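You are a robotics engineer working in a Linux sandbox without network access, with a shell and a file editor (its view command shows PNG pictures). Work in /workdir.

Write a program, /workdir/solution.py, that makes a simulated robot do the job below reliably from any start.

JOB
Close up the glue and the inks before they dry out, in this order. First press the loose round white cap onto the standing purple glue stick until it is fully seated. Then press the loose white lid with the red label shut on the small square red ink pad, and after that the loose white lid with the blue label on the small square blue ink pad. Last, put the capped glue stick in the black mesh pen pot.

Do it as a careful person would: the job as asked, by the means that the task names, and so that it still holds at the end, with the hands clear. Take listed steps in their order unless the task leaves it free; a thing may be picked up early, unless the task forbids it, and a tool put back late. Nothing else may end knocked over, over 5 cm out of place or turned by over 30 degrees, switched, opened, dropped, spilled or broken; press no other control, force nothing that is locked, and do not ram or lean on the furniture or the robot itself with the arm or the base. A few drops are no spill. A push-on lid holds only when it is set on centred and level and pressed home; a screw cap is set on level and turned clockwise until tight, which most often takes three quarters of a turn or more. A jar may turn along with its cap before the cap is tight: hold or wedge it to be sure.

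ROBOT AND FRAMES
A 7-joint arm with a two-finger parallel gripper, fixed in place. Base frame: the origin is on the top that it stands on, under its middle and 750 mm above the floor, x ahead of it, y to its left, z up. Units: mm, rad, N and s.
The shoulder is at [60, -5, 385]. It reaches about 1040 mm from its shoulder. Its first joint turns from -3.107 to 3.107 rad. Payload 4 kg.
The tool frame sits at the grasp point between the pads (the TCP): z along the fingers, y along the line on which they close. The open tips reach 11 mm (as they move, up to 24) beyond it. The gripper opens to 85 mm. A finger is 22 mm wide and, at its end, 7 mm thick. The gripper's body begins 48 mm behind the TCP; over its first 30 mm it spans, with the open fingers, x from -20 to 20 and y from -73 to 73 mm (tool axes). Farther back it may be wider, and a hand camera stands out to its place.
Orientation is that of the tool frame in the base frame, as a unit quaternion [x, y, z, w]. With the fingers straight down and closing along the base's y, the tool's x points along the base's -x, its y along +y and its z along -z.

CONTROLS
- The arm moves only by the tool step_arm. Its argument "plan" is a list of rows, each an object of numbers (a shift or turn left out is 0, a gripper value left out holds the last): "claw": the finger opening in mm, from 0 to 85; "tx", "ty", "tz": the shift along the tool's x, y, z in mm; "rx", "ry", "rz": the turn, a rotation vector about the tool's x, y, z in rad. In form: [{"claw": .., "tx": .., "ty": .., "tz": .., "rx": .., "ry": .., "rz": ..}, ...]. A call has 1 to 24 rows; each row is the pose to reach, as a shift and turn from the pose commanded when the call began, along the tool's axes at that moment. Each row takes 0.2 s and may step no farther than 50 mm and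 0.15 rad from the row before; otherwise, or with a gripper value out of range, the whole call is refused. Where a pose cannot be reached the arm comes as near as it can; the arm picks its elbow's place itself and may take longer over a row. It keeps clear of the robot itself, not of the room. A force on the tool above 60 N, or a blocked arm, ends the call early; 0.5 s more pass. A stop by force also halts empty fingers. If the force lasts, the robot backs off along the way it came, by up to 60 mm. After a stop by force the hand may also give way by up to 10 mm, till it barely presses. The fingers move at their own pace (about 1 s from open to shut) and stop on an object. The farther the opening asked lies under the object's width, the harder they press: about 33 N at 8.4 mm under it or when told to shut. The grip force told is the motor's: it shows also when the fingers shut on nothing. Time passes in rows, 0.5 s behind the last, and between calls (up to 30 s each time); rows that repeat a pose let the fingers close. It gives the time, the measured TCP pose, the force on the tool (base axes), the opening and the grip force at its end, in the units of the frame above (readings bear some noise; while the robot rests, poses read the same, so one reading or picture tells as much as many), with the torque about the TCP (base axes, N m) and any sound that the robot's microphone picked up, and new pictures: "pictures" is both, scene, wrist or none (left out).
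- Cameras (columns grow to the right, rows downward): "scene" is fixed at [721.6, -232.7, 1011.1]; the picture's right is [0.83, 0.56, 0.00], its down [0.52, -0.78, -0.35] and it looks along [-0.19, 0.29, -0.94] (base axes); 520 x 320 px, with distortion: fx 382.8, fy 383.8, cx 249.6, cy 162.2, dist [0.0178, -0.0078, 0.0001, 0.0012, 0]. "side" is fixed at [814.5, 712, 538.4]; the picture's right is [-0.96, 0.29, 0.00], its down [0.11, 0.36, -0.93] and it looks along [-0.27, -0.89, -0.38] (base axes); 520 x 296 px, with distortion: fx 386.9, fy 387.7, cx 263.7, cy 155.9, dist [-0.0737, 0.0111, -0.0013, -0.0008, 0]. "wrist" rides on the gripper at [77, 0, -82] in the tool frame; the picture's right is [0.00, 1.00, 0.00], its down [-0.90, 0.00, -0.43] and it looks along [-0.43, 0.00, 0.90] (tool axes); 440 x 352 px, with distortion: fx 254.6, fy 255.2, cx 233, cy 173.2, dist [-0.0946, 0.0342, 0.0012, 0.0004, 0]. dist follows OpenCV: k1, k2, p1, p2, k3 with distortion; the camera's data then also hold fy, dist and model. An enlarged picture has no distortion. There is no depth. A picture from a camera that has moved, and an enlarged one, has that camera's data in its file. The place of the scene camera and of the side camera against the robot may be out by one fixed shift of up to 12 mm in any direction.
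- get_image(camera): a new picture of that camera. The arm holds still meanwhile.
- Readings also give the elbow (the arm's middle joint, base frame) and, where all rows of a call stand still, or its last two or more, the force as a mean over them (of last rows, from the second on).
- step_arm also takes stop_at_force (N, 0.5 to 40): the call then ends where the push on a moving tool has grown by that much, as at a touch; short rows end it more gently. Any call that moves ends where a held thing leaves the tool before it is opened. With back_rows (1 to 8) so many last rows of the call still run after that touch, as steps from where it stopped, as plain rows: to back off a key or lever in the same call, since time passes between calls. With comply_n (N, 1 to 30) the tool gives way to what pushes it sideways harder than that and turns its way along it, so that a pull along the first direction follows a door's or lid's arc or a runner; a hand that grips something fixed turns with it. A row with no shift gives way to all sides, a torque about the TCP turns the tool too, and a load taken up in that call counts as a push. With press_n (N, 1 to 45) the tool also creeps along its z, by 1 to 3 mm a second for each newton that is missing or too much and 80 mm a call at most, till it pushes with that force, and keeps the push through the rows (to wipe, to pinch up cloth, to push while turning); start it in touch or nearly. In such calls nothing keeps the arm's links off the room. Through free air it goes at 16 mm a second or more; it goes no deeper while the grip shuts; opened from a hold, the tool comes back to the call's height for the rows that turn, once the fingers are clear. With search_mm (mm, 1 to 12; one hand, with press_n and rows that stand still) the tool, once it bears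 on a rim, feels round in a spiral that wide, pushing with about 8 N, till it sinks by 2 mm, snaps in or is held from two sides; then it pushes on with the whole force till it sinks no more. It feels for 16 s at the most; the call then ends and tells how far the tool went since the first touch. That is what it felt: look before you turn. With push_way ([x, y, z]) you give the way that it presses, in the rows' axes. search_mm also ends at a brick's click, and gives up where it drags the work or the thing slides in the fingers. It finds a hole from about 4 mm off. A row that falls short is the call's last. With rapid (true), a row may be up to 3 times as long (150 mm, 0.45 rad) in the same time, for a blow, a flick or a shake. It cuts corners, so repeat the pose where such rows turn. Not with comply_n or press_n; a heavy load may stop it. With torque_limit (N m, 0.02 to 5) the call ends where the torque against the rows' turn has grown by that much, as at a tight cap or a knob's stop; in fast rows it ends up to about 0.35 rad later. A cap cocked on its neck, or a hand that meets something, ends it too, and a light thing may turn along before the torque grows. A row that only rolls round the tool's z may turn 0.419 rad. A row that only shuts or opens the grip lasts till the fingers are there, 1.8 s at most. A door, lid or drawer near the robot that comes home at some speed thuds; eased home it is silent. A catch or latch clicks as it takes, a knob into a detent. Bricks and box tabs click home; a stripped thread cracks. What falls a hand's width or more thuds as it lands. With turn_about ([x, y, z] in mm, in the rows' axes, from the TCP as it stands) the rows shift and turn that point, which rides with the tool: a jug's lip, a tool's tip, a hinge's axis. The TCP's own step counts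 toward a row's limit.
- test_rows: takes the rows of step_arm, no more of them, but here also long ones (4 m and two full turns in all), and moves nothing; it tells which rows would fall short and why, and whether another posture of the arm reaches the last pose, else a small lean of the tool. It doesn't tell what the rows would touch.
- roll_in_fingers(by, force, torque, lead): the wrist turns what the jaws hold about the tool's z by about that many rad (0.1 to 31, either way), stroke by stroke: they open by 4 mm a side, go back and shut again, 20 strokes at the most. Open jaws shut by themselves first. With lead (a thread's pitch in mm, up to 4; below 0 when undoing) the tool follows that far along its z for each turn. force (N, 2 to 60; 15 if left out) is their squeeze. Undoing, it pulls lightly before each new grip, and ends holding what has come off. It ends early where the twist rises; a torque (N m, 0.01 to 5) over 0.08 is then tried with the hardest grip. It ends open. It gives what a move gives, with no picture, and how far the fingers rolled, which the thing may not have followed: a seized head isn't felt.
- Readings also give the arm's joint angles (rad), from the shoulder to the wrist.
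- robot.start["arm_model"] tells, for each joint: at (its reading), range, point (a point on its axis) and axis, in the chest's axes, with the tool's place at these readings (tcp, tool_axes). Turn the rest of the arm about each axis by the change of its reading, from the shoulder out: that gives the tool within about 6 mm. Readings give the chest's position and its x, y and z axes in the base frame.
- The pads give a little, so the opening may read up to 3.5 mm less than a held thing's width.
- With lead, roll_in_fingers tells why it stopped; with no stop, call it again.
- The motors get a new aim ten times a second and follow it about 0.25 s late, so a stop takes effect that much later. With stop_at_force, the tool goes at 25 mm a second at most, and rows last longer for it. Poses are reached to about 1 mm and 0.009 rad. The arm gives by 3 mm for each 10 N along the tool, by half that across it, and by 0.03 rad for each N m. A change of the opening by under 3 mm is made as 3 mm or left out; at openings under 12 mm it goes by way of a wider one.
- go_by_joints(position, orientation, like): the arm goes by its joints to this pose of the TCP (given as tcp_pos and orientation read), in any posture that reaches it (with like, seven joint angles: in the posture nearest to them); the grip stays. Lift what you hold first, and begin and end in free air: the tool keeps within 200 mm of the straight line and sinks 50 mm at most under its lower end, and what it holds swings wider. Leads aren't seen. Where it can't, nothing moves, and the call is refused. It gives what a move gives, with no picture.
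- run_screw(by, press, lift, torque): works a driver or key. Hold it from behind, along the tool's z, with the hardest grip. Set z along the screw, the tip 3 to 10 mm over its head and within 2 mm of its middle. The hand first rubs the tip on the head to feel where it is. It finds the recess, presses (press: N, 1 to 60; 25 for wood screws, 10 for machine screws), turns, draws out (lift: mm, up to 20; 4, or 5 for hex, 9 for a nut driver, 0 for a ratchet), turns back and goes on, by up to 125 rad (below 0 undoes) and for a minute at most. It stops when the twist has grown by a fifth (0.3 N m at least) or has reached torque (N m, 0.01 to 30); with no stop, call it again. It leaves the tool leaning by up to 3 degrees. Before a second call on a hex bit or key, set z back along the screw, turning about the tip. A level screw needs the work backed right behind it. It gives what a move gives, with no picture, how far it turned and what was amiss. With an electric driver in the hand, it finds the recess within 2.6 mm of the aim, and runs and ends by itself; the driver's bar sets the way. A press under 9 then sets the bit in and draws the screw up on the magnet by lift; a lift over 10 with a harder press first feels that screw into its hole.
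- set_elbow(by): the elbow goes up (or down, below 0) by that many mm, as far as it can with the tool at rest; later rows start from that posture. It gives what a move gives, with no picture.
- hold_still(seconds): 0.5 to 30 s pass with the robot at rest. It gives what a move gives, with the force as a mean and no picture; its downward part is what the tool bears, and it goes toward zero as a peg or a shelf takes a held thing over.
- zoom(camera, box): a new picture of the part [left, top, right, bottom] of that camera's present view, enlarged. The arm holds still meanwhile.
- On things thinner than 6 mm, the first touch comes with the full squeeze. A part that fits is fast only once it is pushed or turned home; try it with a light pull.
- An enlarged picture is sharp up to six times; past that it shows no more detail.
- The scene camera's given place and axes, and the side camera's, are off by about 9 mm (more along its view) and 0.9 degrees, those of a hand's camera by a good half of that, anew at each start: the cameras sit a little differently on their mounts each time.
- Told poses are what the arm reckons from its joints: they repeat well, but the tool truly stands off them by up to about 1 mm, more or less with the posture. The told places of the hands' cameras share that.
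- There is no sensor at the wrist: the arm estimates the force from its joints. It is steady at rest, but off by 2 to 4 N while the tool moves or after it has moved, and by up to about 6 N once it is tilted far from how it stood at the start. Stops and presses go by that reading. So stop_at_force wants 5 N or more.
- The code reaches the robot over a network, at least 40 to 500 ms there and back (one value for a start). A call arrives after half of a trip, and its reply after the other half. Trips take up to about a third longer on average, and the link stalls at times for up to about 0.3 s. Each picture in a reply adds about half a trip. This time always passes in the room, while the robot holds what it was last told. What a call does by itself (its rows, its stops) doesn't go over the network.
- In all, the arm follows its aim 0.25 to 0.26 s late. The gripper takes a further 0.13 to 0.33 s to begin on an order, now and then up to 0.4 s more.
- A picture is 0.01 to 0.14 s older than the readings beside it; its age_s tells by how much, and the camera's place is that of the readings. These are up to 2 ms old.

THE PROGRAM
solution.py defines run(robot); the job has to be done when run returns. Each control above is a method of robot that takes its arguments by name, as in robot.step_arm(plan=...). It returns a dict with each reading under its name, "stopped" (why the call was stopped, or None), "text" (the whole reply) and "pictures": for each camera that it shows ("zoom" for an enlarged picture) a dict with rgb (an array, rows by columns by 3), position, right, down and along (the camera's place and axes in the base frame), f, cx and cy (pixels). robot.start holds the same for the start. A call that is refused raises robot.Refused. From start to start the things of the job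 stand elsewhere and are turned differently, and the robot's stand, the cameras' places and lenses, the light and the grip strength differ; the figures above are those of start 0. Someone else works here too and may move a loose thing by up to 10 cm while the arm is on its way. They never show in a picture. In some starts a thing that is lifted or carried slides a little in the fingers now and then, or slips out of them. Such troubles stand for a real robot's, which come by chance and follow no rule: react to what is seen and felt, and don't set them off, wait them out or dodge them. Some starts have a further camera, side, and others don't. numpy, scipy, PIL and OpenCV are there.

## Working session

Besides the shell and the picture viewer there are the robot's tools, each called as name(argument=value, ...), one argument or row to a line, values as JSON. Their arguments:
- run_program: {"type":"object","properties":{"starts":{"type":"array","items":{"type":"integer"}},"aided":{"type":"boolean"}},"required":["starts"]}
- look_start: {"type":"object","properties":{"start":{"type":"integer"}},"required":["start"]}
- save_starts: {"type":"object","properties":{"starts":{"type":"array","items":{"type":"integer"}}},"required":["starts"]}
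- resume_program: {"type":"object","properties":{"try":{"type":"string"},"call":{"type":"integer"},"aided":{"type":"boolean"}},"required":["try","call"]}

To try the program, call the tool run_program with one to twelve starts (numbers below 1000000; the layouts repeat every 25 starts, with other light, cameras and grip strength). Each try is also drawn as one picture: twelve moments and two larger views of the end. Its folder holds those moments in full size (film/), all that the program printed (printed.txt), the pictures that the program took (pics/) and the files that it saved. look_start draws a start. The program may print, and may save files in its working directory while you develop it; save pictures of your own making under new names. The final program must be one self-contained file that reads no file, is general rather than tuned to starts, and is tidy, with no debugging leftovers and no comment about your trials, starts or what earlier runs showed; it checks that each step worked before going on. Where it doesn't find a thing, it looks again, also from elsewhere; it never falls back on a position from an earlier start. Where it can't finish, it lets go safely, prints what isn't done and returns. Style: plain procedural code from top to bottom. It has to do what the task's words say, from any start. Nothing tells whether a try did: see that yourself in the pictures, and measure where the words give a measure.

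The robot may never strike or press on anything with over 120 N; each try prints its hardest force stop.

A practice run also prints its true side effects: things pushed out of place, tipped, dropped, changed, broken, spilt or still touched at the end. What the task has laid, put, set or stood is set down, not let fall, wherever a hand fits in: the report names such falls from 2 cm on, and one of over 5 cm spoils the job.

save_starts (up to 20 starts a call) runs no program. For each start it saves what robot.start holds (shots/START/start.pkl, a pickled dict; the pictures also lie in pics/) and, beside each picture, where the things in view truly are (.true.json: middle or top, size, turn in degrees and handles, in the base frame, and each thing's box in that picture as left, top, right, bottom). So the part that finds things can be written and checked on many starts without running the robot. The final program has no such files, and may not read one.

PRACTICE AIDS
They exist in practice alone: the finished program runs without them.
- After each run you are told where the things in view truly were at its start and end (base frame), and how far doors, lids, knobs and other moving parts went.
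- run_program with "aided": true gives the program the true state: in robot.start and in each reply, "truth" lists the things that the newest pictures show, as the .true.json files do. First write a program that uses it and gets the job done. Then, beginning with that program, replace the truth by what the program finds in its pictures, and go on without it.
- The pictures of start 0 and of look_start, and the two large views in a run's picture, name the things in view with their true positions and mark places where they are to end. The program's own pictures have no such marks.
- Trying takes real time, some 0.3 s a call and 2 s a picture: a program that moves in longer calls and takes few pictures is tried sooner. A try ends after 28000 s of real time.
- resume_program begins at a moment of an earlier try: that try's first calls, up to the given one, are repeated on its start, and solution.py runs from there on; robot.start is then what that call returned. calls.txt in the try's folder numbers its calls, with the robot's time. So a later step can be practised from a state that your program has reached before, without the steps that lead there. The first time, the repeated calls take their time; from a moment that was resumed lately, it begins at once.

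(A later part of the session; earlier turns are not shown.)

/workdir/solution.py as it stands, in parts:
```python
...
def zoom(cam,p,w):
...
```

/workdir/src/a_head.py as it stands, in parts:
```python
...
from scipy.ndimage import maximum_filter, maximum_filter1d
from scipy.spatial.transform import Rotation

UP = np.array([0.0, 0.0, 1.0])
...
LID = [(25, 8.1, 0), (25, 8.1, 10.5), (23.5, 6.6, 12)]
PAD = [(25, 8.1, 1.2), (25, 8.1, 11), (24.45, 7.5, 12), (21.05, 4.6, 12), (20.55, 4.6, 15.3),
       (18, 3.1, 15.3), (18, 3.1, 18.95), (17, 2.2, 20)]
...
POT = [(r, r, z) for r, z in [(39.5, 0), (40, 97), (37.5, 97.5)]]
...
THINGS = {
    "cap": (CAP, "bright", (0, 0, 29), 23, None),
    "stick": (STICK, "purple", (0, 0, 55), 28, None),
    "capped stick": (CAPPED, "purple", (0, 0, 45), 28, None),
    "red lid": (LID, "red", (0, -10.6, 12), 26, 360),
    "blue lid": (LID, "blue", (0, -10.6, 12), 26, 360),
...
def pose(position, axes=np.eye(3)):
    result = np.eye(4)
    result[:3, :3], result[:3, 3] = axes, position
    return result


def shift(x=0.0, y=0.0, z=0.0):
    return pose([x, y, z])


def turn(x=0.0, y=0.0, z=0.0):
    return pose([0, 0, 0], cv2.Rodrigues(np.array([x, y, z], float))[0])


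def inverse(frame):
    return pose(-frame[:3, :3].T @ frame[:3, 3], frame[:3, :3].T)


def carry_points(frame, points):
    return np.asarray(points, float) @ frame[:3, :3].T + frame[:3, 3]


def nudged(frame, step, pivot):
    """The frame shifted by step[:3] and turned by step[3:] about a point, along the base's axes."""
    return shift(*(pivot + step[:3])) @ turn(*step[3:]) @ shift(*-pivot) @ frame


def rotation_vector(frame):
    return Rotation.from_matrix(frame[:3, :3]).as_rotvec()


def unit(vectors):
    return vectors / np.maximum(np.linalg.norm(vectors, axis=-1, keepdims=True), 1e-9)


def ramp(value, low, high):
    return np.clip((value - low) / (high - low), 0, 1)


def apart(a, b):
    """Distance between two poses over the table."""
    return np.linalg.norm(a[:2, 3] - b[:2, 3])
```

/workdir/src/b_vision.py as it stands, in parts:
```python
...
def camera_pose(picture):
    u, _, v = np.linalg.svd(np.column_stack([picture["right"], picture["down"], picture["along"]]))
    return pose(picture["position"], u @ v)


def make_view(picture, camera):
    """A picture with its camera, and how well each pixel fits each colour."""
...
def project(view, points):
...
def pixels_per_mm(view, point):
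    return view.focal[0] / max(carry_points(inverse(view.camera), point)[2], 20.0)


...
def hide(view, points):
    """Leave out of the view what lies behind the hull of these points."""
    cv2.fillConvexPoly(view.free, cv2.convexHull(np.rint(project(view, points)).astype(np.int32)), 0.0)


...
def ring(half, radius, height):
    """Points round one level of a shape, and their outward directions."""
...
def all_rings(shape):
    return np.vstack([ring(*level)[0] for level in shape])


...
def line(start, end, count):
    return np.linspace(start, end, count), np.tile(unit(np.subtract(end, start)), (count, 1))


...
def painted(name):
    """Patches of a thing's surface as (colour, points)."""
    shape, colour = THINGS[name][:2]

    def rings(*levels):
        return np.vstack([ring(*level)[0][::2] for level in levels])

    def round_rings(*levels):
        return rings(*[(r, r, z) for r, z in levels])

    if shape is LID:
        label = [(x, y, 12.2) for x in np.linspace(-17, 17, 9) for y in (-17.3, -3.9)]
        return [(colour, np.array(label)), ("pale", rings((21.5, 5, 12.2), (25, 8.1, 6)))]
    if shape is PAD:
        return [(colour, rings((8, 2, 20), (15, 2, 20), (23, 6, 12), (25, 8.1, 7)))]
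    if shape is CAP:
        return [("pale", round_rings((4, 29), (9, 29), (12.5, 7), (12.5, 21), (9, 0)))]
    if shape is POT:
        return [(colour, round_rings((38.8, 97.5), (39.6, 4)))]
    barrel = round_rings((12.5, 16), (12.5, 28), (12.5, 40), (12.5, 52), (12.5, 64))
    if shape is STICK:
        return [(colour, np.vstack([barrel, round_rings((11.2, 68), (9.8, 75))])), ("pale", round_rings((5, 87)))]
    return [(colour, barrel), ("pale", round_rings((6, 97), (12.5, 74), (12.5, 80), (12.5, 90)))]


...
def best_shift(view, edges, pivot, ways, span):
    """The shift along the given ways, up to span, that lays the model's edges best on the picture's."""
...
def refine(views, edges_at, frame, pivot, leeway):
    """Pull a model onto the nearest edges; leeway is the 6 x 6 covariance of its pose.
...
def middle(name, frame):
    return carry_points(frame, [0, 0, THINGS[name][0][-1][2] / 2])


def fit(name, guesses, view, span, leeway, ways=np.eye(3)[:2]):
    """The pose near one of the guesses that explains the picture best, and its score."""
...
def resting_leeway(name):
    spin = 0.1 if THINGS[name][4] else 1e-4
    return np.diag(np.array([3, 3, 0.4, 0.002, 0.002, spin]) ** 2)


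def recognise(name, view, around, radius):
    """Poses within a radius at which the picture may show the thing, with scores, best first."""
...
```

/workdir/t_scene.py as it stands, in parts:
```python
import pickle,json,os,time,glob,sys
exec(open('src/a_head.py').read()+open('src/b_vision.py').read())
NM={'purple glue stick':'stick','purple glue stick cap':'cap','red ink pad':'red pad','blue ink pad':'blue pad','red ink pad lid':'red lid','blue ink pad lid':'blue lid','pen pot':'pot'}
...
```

```bash
cd /workdir; python3 - <<'E'
s=open('src/b_vision.py').read()
s=s.replace("for y in (-17.3, -3.9)]","for y in (-17, -15.5, -10.6, -5.7, -4.2)]")
open('src/b_vision.py','w').write(s)
E
cat > src/c_motion.py <<'E'
# ---------------------------------------------------------------- the arm and the room

SHOULDER = np.array([60.0, 0.0, 385.0])
UPPER_ARM, FOREARM, WRIST_TO_TCP = 420.8, 314.3, 309.5
BASE_PLATE = np.array([[-125.0, -160.0, 0.0], [135.0, 215.0, 105.0]])
COLUMNS = [(60, 0, 70), (-60, 160, 45)]
FINGERS_DOWN = pose([0, 0, 0], np.diag([1.0, -1.0, -1.0]))
TRAVEL_HEIGHT = 118


def bearing(point):
    return np.arctan2(point[1] - SHOULDER[1], point[0] - SHOULDER[0])


def hand_axes(heading, lean):
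    """Fingers down with the camera toward the heading, then the fingers swung that way by the lean."""
    return turn(z=heading) @ FINGERS_DOWN @ turn(y=lean)


def fingertip(width):
    """How far the tips reach beyond the TCP at this opening."""
    return np.sqrt(57.15 ** 2 - (width / 2 - 5.6) ** 2) - 32.85


def hand_balls(width):
    """Balls (x, y, z, radius) that cover the hand in the tool frame; the first twelve are the fingers."""
    y, tip = width / 2, fingertip(width)
    finger = [(x, y + out, tip - back, radius) for x in (-5.5, 5.5)
              for out, back, radius in ((4, 5.5, 5.5), (7, 14, 6.5), (7, 27, 7))]
    links = [(0, y + 12, tip - 48, 18), (0, y + 25, tip - 48, 13), (0, y / 2 + 38, -55, 16), (0, 56, -80, 17),
             (0, 15, -66, 21), (62, 25, -178, 30)]
    body = [(0, 0, -110, 42), (0, 0, -150, 43), (0, 0, -195, 47), (0, 0, -250, 50), (0, 0, -310, 58), (84, 0, -96, 33)]
    mirror = [1, -1, 1, 1]
    return np.vstack([finger, np.multiply(finger, mirror), links, np.multiply(links, mirror), body])


def skin(name):
    """Points all over the sides and the top of a thing."""
    shape = THINGS[name][0]
    half, radius, top = max(shape)[0], max(shape)[1], shape[-1][2]
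    points = [ring(half, radius, z)[0][::1 if shape is POT else 3] for z in np.linspace(0, top, int(top / 12) + 2)]
    return np.vstack(points + ([] if shape is POT else [[(0, 0, top)]]))


def obstacles(job, *ignored):
    return np.vstack([np.full((1, 3), 1e4)] + [carry_points(frame, skin(name))
                                               for name, frame in job.places.items() if name not in ignored])


def clearance(tool, width, points):
    """The least gap between the hand and the points, the robot's base, and the table behind the fingers."""
    balls = hand_balls(width)
    centres, radii = carry_points(tool, balls[:, :3]), balls[:, 3]
    gaps = [cdist(centres, points).min(1), np.linalg.norm(centres - np.clip(centres, *BASE_PLATE), axis=1)]
    gaps += [np.linalg.norm(centres[:, :2] - (x, y), axis=1) - radius for x, y, radius in COLUMNS]
    return min((np.min(gaps, axis=0) - radii).min(), (centres[12:, 2] - radii[12:]).min() - 8)


def swing_and_twist(tool):
    """The hand's lean and its roll, counted from fingers down with the camera away from the robot."""
    relative = inverse(hand_axes(bearing(tool[:3, 3]), 0)) @ tool
    lean = np.arccos(np.clip(relative[2, 2], -1, 1))
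    swing = unit(np.cross(UP, relative[:3, 2])) * lean
    rest = inverse(turn(*swing)) @ relative
    return swing, np.arctan2(rest[1, 0], rest[0, 0])


def posture(tool):
    """Joint angles for a tool pose with the elbow up, and the wrist's distance from the shoulder."""
    wrist = tool[:3, 3] - WRIST_TO_TCP * tool[:3, 2] - SHOULDER
    stretch = np.linalg.norm(wrist)
    elbow = np.arccos(np.clip((stretch ** 2 - UPPER_ARM ** 2 - FOREARM ** 2) / (2 * UPPER_ARM * FOREARM), -1, 1))
    swing = np.arctan2(wrist[1], wrist[0])
    shoulder = (np.arctan2(np.hypot(*wrist[:2]), wrist[2])
                - np.arctan2(FOREARM * np.sin(elbow), UPPER_ARM + FOREARM * np.cos(elbow)))
    hand = inverse(turn(z=swing) @ turn(y=shoulder + elbow)) @ tool @ turn(z=np.pi)
    side = 1 if hand[0, 2] > 0 else -1
    return [swing, shoulder, 0.0, elbow, -np.arctan2(side * hand[1, 2], side * hand[0, 2]),
            side * np.arccos(np.clip(hand[2, 2], -1, 1)), -np.arctan2(side * hand[2, 1], -side * hand[2, 0])], stretch


def strain(tool, width, points):
    """How awkward a tool pose is; infinite where it is out of reach or would collide."""
    stretch = np.linalg.norm(tool[:3, 3] - WRIST_TO_TCP * tool[:3, 2] - SHOULDER)
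    if not 252 < stretch < 730:
        return np.inf
    swing, twist = swing_and_twist(tool)
    if abs(twist) > 2.5 or abs(posture(tool)[0][5]) > 1.95:
        return np.inf
    gap = clearance(tool, width, points)
    if gap < 2:
        return np.inf
    return (3 * np.linalg.norm(swing) + 0.4 * twist ** 2 + 4 * ramp(stretch, 700, 730) ** 2
            + 2 * ramp(stretch, 290, 252) + 8 * ramp(gap, 24, 2) ** 2)


# ---------------------------------------------------------------- moving

def note(job, reply):
    """Keep the readings of a reply."""
    job.tool = pose(reply["tcp_pos"], Rotation.from_quat(reply["orientation"]).as_matrix())
    job.width = reply["grip_width"]
    job.force = np.array(reply["contact_force"], float)
    job.joints = reply["joint angles"]
    job.stopped = reply["stopped"]
    job.sounds += " ".join(row for row in reply["text"].splitlines() if row.startswith("heard"))


def step(job, poses, claw=None, **options):
    """One call of rows through these poses, taken as steps from where the tool is."""
    plan = []
    for tool in poses:
        relative = inverse(job.tool) @ tool
        row = dict(zip(("tx", "ty", "tz", "rx", "ry", "rz"), np.r_[relative[:3, 3], rotation_vector(relative)].tolist()))
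        plan.append(row if claw is None else {**row, "claw": float(claw)})
    note(job, job.robot.step_arm(plan=plan, **options))


def set_fingers(job, width):
    note(job, job.robot.step_arm(plan=[{"claw": float(width)}]))


def route(start, goal, pace):
    """Poses from start to goal, round the robot's column and with the wrist clear of its stops."""
    ends = []
    for tool in (start, goal):
        swing, twist = swing_and_twist(tool)
        ends.append(np.r_[bearing(tool[:3, 3]), np.linalg.norm(tool[:2, 3] - SHOULDER[:2]), tool[2, 3], swing, twist])
    change = ends[1] - ends[0]
    length = np.linalg.norm([change[0] * max(ends[0][1], ends[1][1]), change[1], change[2]])
    angle = np.linalg.norm(change[3:6]) + abs(change[6]) + abs(change[0])
    count = int(np.ceil(max(length / pace, angle / 0.14, 1)))
    return [shift(*SHOULDER[:2]) @ turn(z=way) @ shift(out, 0, z) @ FINGERS_DOWN @ turn(*swing) @ turn(z=twist)
            for way, out, z, *swing, twist in np.linspace(ends[0], ends[1], count + 1)[1:]]


def reached(job, goal, slack=4):
    miss = inverse(job.tool) @ goal
    return np.linalg.norm(miss[:3, 3]) < slack and np.linalg.norm(rotation_vector(miss)) < 0.04


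def move(job, goals, claw=None):
    """Through free air by way of the goals. Tells whether the last one was reached."""
    pace = 30 if job.held else 45
    goals = list(goals)
    for _ in range(8):
        poses, start, done = [], job.tool, 0
        for goal in goals:
            poses, start = poses + route(start, goal, pace), goal
            done += len(poses) <= 24
        step(job, poses[:24], claw)
        if job.stopped or len(poses) <= 24:
            break
        goals = goals[done:]
    return reached(job, goals[-1])


def feel_way(job, goal, force=7):
    """Slowly in a straight line, stopping at a touch. Tells whether the goal was reached untouched."""
    count = int(np.clip(np.linalg.norm(goal[:3, 3] - job.tool[:3, 3]) / 4, 2, 24))
    spin = rotation_vector(inverse(job.tool) @ goal)
    step(job, [pose(job.tool[:3, 3] + t * (goal[:3, 3] - job.tool[:3, 3]), (job.tool @ turn(*t * spin))[:3, :3])
               for t in np.linspace(0, 1, count + 1)[1:]], stop_at_force=force)
    return not job.stopped and reached(job, goal)


def raised(job, tool):
    """The pose lifted until the hand and its load pass over everything on the table."""
    balls = hand_balls(min(job.width, 85))
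    lowest = (carry_points(tool, balls[:, :3])[:, 2] - balls[:, 3]).min()
    if job.held:
        lowest = min(lowest, carry_points(tool @ job.grip, skin(job.held))[:, 2].min())
    return shift(z=max(0.0, TRAVEL_HEIGHT - lowest)) @ tool


def travel(job, goal, claw=None):
    """Up, across and down to a pose. Tells whether it was reached."""
    start, above = raised(job, job.tool), raised(job, goal)
    if start[2, 3] > job.tool[2, 3] + 3 and not move(job, [start]):
        if job.stopped:
            return False
    if not move(job, [above], claw) or abs(job.joints[2]) > 1.3:
        if job.stopped:
            return False
        try:
            note(job, job.robot.go_by_joints(position=above[:3, 3].tolist(), like=[float(q) for q in posture(above)[0]],
                                             orientation=Rotation.from_matrix(above[:3, :3]).as_quat().tolist()))
        except job.robot.Refused:
            pass
        if not reached(job, above):
            return False
    return reached(job, goal) or move(job, [goal])


E
cat > src/d_look.py <<'E'
# ---------------------------------------------------------------- looking

GOOD = {"cap": 0.55, "stick": 0.3, "capped stick": 0.3, "red lid": 0.33, "blue lid": 0.33,
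        "red pad": 0.45, "blue pad": 0.45, "pot": 0.35}


def snap(job, camera, box=None):
    """A new view from a camera, enlarged if a box is given, without what the hand hides."""
    if box is None:
        picture = job.robot.get_image(camera=camera)["pictures"][camera]
    else:
        picture = job.robot.zoom(camera=camera, box=[int(value) for value in box])["pictures"]["zoom"]
    if camera != "wrist":
        return make_view(picture, camera_pose(picture))
    tool = camera_pose(picture) @ inverse(job.told_mount)
    view = make_view(picture, tool @ job.mount)
    view.tool = tool
    y, tip = job.width / 2, fingertip(job.width)
    for side in (-1, 1):
        for x, ys, zs in ((11.3, (y - 0.4, y + 7), (tip + 0.3, tip - 38)), (8, (y, y + 15), (tip - 5, tip - 38)),
                          (19, (y + 2, y + 36), (tip - 33, tip - 62))):
            hide(view, carry_points(tool, [(a, side * b, c) for a in (-x, x) for b in ys for c in zs]))
    hide(view, carry_points(tool, [(a, b, c) for a in (-21, 21) for b in (-45, 45) for c in (-47, -62)]))
    return view


def hide_load(job, view):
    if job.held and hasattr(view, "tool"):
        hide(view, carry_points(view.tool @ job.grip, 1.06 * all_rings(THINGS[job.held][0]) - 0.5 * UP))
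    return view


def zoom_on(job, camera, points, margin):
    """An enlarged view that holds the points with a margin in mm round them."""
    whole = job.lenses[camera]
    if camera == "wrist":
        whole.camera = job.tool @ job.mount
    size = np.array(whole.free.shape[::-1])
    pixels = project(whole, points)
    low, high = np.clip(pixels.min(0), 0, size), np.clip(pixels.max(0), 0, size)
    share = (high - low + 2 * margin * pixels_per_mm(whole, np.mean(points, axis=0))) / size
    half = size * np.clip(share.max(), 1 / 6, 0.98) / 2
    centre = np.clip((low + high) / 2, half, size - half)
    return snap(job, camera, np.r_[centre - half, centre + half])


def finger_edges(width):
    y, tip = width / 2 - 0.07, fingertip(width)
    root = tip - 37.35
    edges = []
    for s in (-1, 1):
        edges += [line((10.95, s * (y + 1.57), root + 2), (10.95, s * (y + 1.57), tip - 7), 14),
                  line((10.95, s * (y + 6.58), root + 2), (10.95, s * (y + 6.58), tip - 7), 14),
                  line((10.95, s * (y + 2.3), root), (10.95, s * (y + 5.9), root), 8),
                  line((9.7, s * (y + 0.8), tip - 1.57), (9.7, s * (y + 5.8), tip - 1.57), 8),
                  line((-10.97, s * y, root + 2), (-10.97, s * y, tip - 8), 14),
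                  line((-5, s * y, tip), (5, s * y, tip), 8)]
    return [np.vstack(parts) for parts in zip(*edges)]


def calibrate(job):
    """Find how the hand camera really sits, from the edges of the fingers at two openings."""
    views = []
    for width, sides in ((30, [(-1, 1)]), (85, [(-1,), (1,)])):
        set_fingers(job, width)
        note(job, job.robot.hold_still(seconds=0.5))
        edges = finger_edges(job.width)
        for side in sides:
            mine = np.isin(np.sign(edges[0][:, 1]), side)
            view = zoom_on(job, "wrist", carry_points(job.tool, edges[0][mine]), 10 if width == 30 else 4)
            view.camera, view.edges = job.mount, edges
            view.free[:] = 1
            views.append(view)
        if width == 30:
            pivot, error = np.zeros(3), np.eye(4)
            for span in (16, 3):
                moved = carry_points(error, edges[0]), edges[1]
                error = shift(*best_shift(views[0], moved, pivot, job.mount[:3, :3].T, span)[0]) @ error
            job.mount = inverse(error) @ job.mount
            views[0].camera = job.mount
    leeway = np.diag(np.array([2, 2, 2, 0.008, 0.008, 0.008]) ** 2)
    error = np.eye(4)
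    for _ in range(2):
        error, support = refine(views, lambda at, view: (carry_points(at, view.edges[0]), view.edges[1] @ at[:3, :3].T),
                                error, np.zeros(3), leeway)
    job.mount = inverse(error) @ job.mount
    print(f"hand camera: support {support:.2f}", job.mount[:3, 3].round(2))
    return support > 0.7


def measure(job, name, guess, camera="wrist", span=8):
    """Fit a thing that rests near the guess in an enlarged picture. Gives its pose, or None."""
    view = hide_load(job, zoom_on(job, camera, carry_points(guess, all_rings(THINGS[name][0])), span + 4))
    yaws = np.radians([0, -8, 8] if THINGS[name][4] else [0])
    frame, score = fit(name, [guess @ turn(z=yaw) for yaw in yaws], view, span, resting_leeway(name))
    if score < GOOD[name] * 1.3:
        frame, score = max([(frame, score)] + recognise(name, view, guess[:2, 3], 30), key=lambda entry: entry[1])
    print(f"   measure {name} {camera} {score:.2f}", frame[:3, 3].round(2), np.degrees(rotation_vector(frame)).round(1))
    return frame if score > GOOD[name] else None


def measure_grip(job):
    """Find how the load sits in the fingers. Gives the view, or None if it is not seen there."""
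    name = job.held
    view = zoom_on(job, "wrist", carry_points(job.tool @ job.grip, all_rings(THINGS[name][0])), 7)
    axes = view.tool[:3, :3]
    pinch = carry_points(view.tool, [0, 0, fingertip(job.width) - 8])
    spread = np.kron(np.eye(2), axes) @ np.diag([2, 0.3, 2, 0.004, 0.02, 0.01 if THINGS[name][4] else 0.004])
    guesses = [nudged(view.tool @ job.grip, np.r_[0, 0, 0, axes[:, 1] * pitch], pinch)
               for pitch in np.radians([0, -4, 4, -9, 9, -15, 15, -22, 22])]
    frame, score = fit(name, guesses, view, 9, spread @ spread.T, axes.T[::2])
    change = inverse(job.grip) @ inverse(view.tool) @ frame
    print(f"   grip {name} {score:.2f}", change[:3, 3].round(2), np.degrees(rotation_vector(change)).round(1), job.width)
    if score < GOOD[name] * 0.8:
        return None
    job.grip = inverse(view.tool) @ frame
    return view


def viewpoint(job, point, distance=290):
    """A high tool pose from which the hand camera has the point well in view."""
    sight = job.mount @ turn(x=0.15)
    options = []
    for heading in bearing(point) + np.radians([0, -40, 40, -80, 80]):
        for lean in np.radians(np.arange(-30, 70, 5)):
            axes = hand_axes(heading, lean)
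            camera = axes @ sight
            tool = raised(job, shift(*(point - distance * camera[:3, 2] - camera[:3, 3])) @ axes)
            options.append((strain(tool, 85, obstacles(job)[:1]), tool))
    cost, tool = min(options, key=lambda option: option[0])
    return tool if cost < np.inf else None


def visit(job, name, guess):
    """Look for a thing round the guess with the hand camera, and note where the tall things are."""
    tool = viewpoint(job, middle(name, guess))
    if tool is None or not travel(job, tool, None if job.held else 85):
        return False
    view = hide_load(job, snap(job, "wrist"))
    for other in ("stick", "capped stick", "pot"):
        if other in job.places and other not in (name, job.held):
            for frame, score in recognise(other, view, guess[:2, 3], 260)[:1]:
                if score > 1.2 * GOOD[other]:
                    job.places[other] = frame
    for frame, score in recognise(name, view, guess[:2, 3], 170)[:2]:
        print(f"   wide {name} {score:.2f}", frame[:3, 3].round(1))
        frame = measure(job, name, frame) if score > 0.3 * GOOD[name] else None
        if frame is not None:
            job.places[name] = frame
            return True
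    return False


def quarters(job, camera):
    width, height = job.lenses[camera].free.shape[::-1]
    return [hide_load(job, snap(job, camera, np.array([x, y, x + 0.56, y + 0.56]) * [width, height, width, height]))
            for x in (0, 0.44) for y in (0, 0.44)]


def survey(job, names):
    """Search the table for these things, with every camera and with the arm in several places."""
    missing = list(names)
    for way in (None, -0.8, 0.8, 0.0):
        if way is not None:
            lookout = shift(*SHOULDER[:2]) @ turn(z=way) @ shift(400, 0, 340) @ hand_axes(0, 0.7)
            travel(job, lookout, None if job.held else 85)
        for camera in job.lenses:
            if camera == "wrist" and way is None:
                continue
            views = quarters(job, camera)
            for name in list(missing):
                found = [entry for view in views for entry in recognise(name, view, SHOULDER[:2], 1080)]
                tried = []
                for guess, score in sorted(found, key=lambda entry: -entry[1]):
                    if len(tried) == 3 or score < 0.3 * GOOD[name] or any(apart(guess, old) < 20 for old in tried):
                        continue
                    tried.append(guess)
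                    print(f"   tile {name} {score:.2f}", guess[:3, 3].round(1))
                    frame = measure(job, name, guess, camera)
                    if frame is not None and visit_later(job, name, frame):
                        missing.remove(name)
                        break
            if not missing:
                return True
    return False


def visit_later(job, name, frame):
    job.places[name] = frame
    return True


def locate(job, name):
    """Find a thing's exact pose: first where it was last seen, then anywhere."""
    if name in job.places and visit(job, name, job.places[name]):
        return True
    return survey(job, [name]) and visit(job, name, job.places[name])


E
cat > src/e_task.py <<'E'
# ---------------------------------------------------------------- taking and setting down

SEAT = {"stick": 68.0, "red pad": 12.0, "blue pad": 12.0, "pot": 4.0}
LEANS = np.radians(np.arange(-25, 66, 5))


def grasp_pose(place, heading, lean, width, foot, top):
    """The tool pose whose pads reach down to the foot height and are centred on a place below the top."""
    axes = hand_axes(heading, lean)
    x, z = np.meshgrid(np.linspace(-11, 11, 23), np.linspace(0, 37, 38))
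    on_pad = np.hypot(np.maximum(np.abs(x) - 7.5, 0), np.maximum(3.5 - z, 0)) <= 3.5
    pad = carry_points(axes, np.column_stack([x[on_pad], 0 * x[on_pad], fingertip(width) - z[on_pad]]))
    height = foot - pad[:, 2].min()
    centre = pad[pad[:, 2] + height < top].mean(0)
    return shift(place[0] - centre[0], place[1] - centre[1], height) @ axes


def grasps(name, frame):
    """Ways to hold a thing where it rests, as (tool pose, opening, extra cost)."""
    z = frame[2, 3]
    if THINGS[name][0] is LID:
        yaw = np.arctan2(frame[1, 0], frame[0, 0])
        ways = [(yaw + k * np.pi / 4, 64 if k % 2 else 50, 5 * (k % 2), z + 2, z + 10.5) for k in range(8)]
    else:
        foot, top = (6, 28) if name == "cap" else (77, 96)
        ways = [(bearing(frame[:3, 3]) + k * np.pi / 12, 25, 0, z + foot, z + top) for k in range(-9, 10)]
    return [(grasp_pose(frame[:3, 3], heading, lean, width, foot, top), width, extra)
            for heading, width, extra, foot, top in ways for lean in LEANS]


def seats(job, base):
    """The poses in which a thing is home on its base."""
    frame = job.places[base]
    if THINGS[base][0] is PAD:
        yaw = np.arctan2(frame[1, 0], frame[0, 0])
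        return [shift(*frame[:3, 3]) @ turn(z=yaw + k * np.pi / 2) @ shift(z=SEAT[base]) for k in range(4)]
    return [shift(*frame[:3, 3]) @ turn(z=k * np.pi / 12) @ shift(z=SEAT[base]) for k in range(24)]


def best_seat(job, base, grip, width, points):
    """The seat that is easiest to reach with this grip, as (cost, seat)."""
    rise = 110 if base == "pot" else 35
    options = []
    for seat in seats(job, base):
        tool = seat @ inverse(grip)
        cost = strain(tool, width + 10, points)
        if cost < np.inf:
            cost += 0.3 * strain(shift(z=rise) @ tool, width, points)
        options.append((cost, seat))
    return min(options, key=lambda option: option[0])


def plan_grasp(job, name, base):
    """The grasp that suits both the place of a thing and its base, as (tool pose, opening), or None."""
    frame = job.places[name]
    around, at_base = obstacles(job, name), obstacles(job, name, "" if base == "pot" else base)
    options = []
    for tool, width, extra in grasps(name, frame):
        cost = extra + strain(tool, width + 14, around)
        if cost < np.inf:
            cost += 0.3 * strain(tool @ shift(z=-45), width + 14, around)
            cost += 4 * sum(reached(SimpleNamespace(tool=tool), old, 8) for old in job.blocked)
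            options.append((cost, tool, width))
    best = (np.inf, None)
    for cost, tool, width in sorted(options, key=lambda option: option[0]):
        if cost < best[0]:
            total = cost + best_seat(job, base, inverse(tool) @ frame, width, at_base)[0]
            best = min(best, (total, (tool, width)), key=lambda option: option[0])
    print("   plan", name, round(best[0], 2), best[1] and (swing_and_twist(best[1][0]), best[1][1]))
    return best[1]


def holding(job):
    if job.held and abs(job.width - job.held_width) > 5:
        print(f"The {job.held} has slipped out of the fingers.")
        job.places[job.held] = shift(*(job.tool @ job.grip)[:2, 3])
        job.held = None
    return job.held is not None


def take(job, name, base):
    """Pick a thing up so that it can be set on the base. Tells whether it is in the hand."""
    plan = plan_grasp(job, name, base)
    if plan is None:
        return False
    tool, width = plan
    grip = inverse(tool) @ job.places[name]
    if not travel(job, tool @ shift(z=-45), width + 14):
        return False
    frame = measure(job, name, job.places[name])
    if frame is None:
        return False
    job.places[name] = frame
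    tool = frame @ inverse(grip)
    if not (move(job, [tool @ shift(z=-36)]) and feel_way(job, tool)):
        job.blocked.append(tool)
        move(job, [job.tool @ shift(z=-40)])
        return False
    set_fingers(job, width - 9)
    if abs(job.width - width) > 4:
        set_fingers(job, width + 14)
        move(job, [job.tool @ shift(z=-40)])
        return False
    job.grip = inverse(job.tool) @ job.places.pop(name)
    job.grip[1, 3] = 0
    job.held, job.held_width = name, job.width
    move(job, [shift(z=25) @ job.tool])
    return holding(job)


def let_go(job):
    job.places[job.held] = job.tool @ job.grip
    job.held = None
    set_fingers(job, job.held_width + 10)
    move(job, [job.tool @ shift(z=-45)])


def line_up(job, goal, slack):
    """Bring the tool right onto the goal; the joints stick on small steps, so come at it afresh."""
    for attempt in range(6):
        miss = goal[:3, 3] - job.tool[:3, 3]
        if np.hypot(*miss[:2]) < slack * (1 + 0.1 * attempt):
            return
        aim = shift(*miss * (1 if attempt == 0 else 0.7)) @ job.tool
        step(job, [shift(*(2 * unit(np.r_[-miss[:2], 0]) + 4 * UP)) @ aim] * 2 + [aim] * 2)
        print("   line up", (goal[:3, 3] - job.tool[:3, 3]).round(2))


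def set_on(job, base):
    """Lower the load onto its base, centred and level, and let go. Tells whether it sits there."""
    name = job.held
    drop = THINGS[base][0][-1][2] - SEAT[base]
    for attempt in range(8):
        cost, seat = best_seat(job, base, job.grip, job.width, obstacles(job, "" if base == "pot" else base))
        if cost == np.inf:
            return False
        tool = seat @ inverse(job.grip)
        aside = unit(np.cross(tool[:3, 1], UP)) * -np.sign(np.cross(tool[:3, 1], UP) @ tool[:3, 0])
        aside *= THINGS[base][0][0][0] * (1.2 + 1.3 * np.sqrt(max(0, 1 - tool[2, 2] ** 2))) + 8
        look = shift(*aside + (drop + 14) * UP) @ tool
        arrived = travel(job, look) if attempt == 0 else move(job, [look])
        if not holding(job):
            return False
        frame = measure(job, base, job.places[base]) if arrived else None
        if frame is None:
            if not locate(job, base) or not holding(job):
                return False
            travel(job, raised(job, job.tool))
            continue
        job.places[base] = frame
        seat = min(seats(job, base), key=lambda other: np.linalg.norm(other[:3, :3] - seat[:3, :3]))
        move(job, [shift(z=drop + 14) @ seat @ inverse(job.grip), shift(z=drop + 6) @ seat @ inverse(job.grip)])
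        if not holding(job):
            return False
        view = measure_grip(job)
        goal = seat @ inverse(job.grip)
        if view is not None:
            goal = goal @ inverse(view.tool) @ job.tool
        move(job, [shift(z=drop + 9) @ goal, shift(z=drop + 3) @ goal])
        line_up(job, shift(z=drop + 3) @ goal, 0.35 if base == "stick" else 0.6)
        job.sounds = ""
        feel_way(job, shift(z=-drop - 7) @ job.tool, 8)
        left = job.tool[2, 3] - goal[2, 3]
        print("   lowered", (job.tool[:3, 3] - goal[:3, 3]).round(2), job.force, job.sounds, job.stopped)
        if not holding(job):
            return False
        if left < (4 if base == "pot" else 2.5):
            let_go(job)
            return True
        move(job, [shift(z=drop + 14 - left) @ job.tool])
    return False


def press_home(job, name, base):
    """Press on the middle of a cap or lid with the shut fingers. Tells whether it took."""
    frame = measure(job, name, job.places[name], span=5)
    if frame is None:
        return False
    job.places[name] = frame
    top = carry_points(frame, THINGS[name][0][-1][2] * UP)
    points = obstacles(job, name, base)
    options = [grasp_pose(top, bearing(top) + heading, lean, 0, top[2], top[2] + 0.6)
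               for heading in np.radians(np.arange(-90, 91, 15)) for lean in LEANS]
    tool = min(options, key=lambda option: strain(option, 0, points) + 0.3 * strain(shift(z=30) @ option, 0, points))
    if not travel(job, shift(z=10) @ tool, 0):
        return False
    line_up(job, shift(z=10) @ tool, 1.0)
    rest = job.force.copy()
    feel_way(job, shift(z=-15) @ job.tool, 6)
    touch, depth = job.tool.copy(), np.zeros(3)
    print("   touch", (touch[:3, 3] - tool[:3, 3]).round(2), job.force, job.sounds)
    for _ in range(14):
        push = np.r_[0.8 * (touch[:2, 3] - job.tool[:2, 3]), -3.0]
        step(job, [shift(*push) @ job.tool] * 2)
        depth += push
        print("   press", (job.tool[:3, 3] - touch[:3, 3]).round(2), (job.force - rest).round(1), job.sounds, job.stopped)
        if job.stopped or job.force[2] - rest[2] > 46:
            break
    step(job, [shift(*-depth * t) @ job.tool for t in (0.33, 0.67, 1)] + [shift(*15 * UP - depth) @ job.tool])
    move(job, [job.tool @ shift(z=-35)], 60)
    frame = measure(job, name, frame, span=5)
    print("   sounds", job.sounds)
    return job.sounds.rfind("snap") > job.sounds.rfind("pop")


def put(job, name, base):
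    for _ in range(4):
        if not (locate(job, base) and locate(job, name)):
            return False
        if take(job, name, base) and set_on(job, base):
            return base == "pot" or press_home(job, name, base)
        if job.held:
            return False
    return False


def run(robot):
    pictures = robot.start["pictures"]
    job = SimpleNamespace(robot=robot, places={}, held=None, sounds="", blocked=[])
    note(job, robot.start)
    job.lenses = {camera: make_view(pictures[camera], camera_pose(pictures[camera]))
                  for camera in ("scene", "side", "wrist") if camera in pictures}
    job.mount = job.told_mount = inverse(job.tool) @ camera_pose(pictures["wrist"])

    roll = job.joints[6]
    step(job, [job.tool @ turn(z=roll * t) for t in np.linspace(0, 1, 11)[1:]])
    calibrate(job)
    survey(job, ["cap", "stick", "red lid", "red pad", "blue lid", "blue pad", "pot"])
    print("cap", put(job, "cap", "stick"))
    job.places.pop("cap", None)
    job.places["capped stick"] = job.places.pop("stick")
    print("red", put(job, "red lid", "red pad"))
    print("blue", put(job, "blue lid", "blue pad"))
    print("pot", put(job, "capped stick", "pot"))
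    move(job, [raised(job, job.tool)])
E
sed -i 's/^from scipy.spatial.transform import Rotation/from scipy.spatial.distance import cdist\nfrom scipy.spatial.transform import Rotation/' src/a_head.py
cat > build.sh <<'E'
cat src/a_head.py src/b_vision.py src/c_motion.py src/d_look.py src/e_task.py "$@" > solution.py
python3 -c "import ast;ast.parse(open('solution.py').read())"
E
sh build.sh; python3 - <<'E'
exec(open('/workdir/solution.py').read())
import pickle
for n in (2,4,7):
    s=pickle.load(open(f'/workdir/shots/{n}/start.pkl','rb'));T=pose(s['tcp_pos'],Rotation.from_quat(s['orientation']).as_matrix())
    print(np.round(posture(T)[0],2),s['joint angles'],swing_and_twist(T))
print([round(fingertip(w),2) for w in (85,60,30.4,0)])
E
```

```text
[ 0.87  0.56  0.    1.39 -0.    1.2   2.27] [0.937, 0.555, 0.113, 1.389, -0.065, 1.201, 2.323] (array([0., 0., 0.]), np.float64(-2.2693134235093364))
[ 1.51  0.35  0.    1.42 -0.    1.38  1.63] [1.471, 0.347, -0.047, 1.414, 0.016, 1.381, 1.621] (array([0., 0., 0.]), np.float64(-1.6348594857903695))
[-1.07  0.49  0.    1.53 -0.    1.12 -2.08] [-1.044, 0.492, 0.038, 1.527, -0.021, 1.122, -2.054] (array([0., 0., 0.]), np.float64(2.076101960281332))
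[np.float64(10.79), np.float64(18.83), np.float64(23.49), np.float64(24.02)]
```

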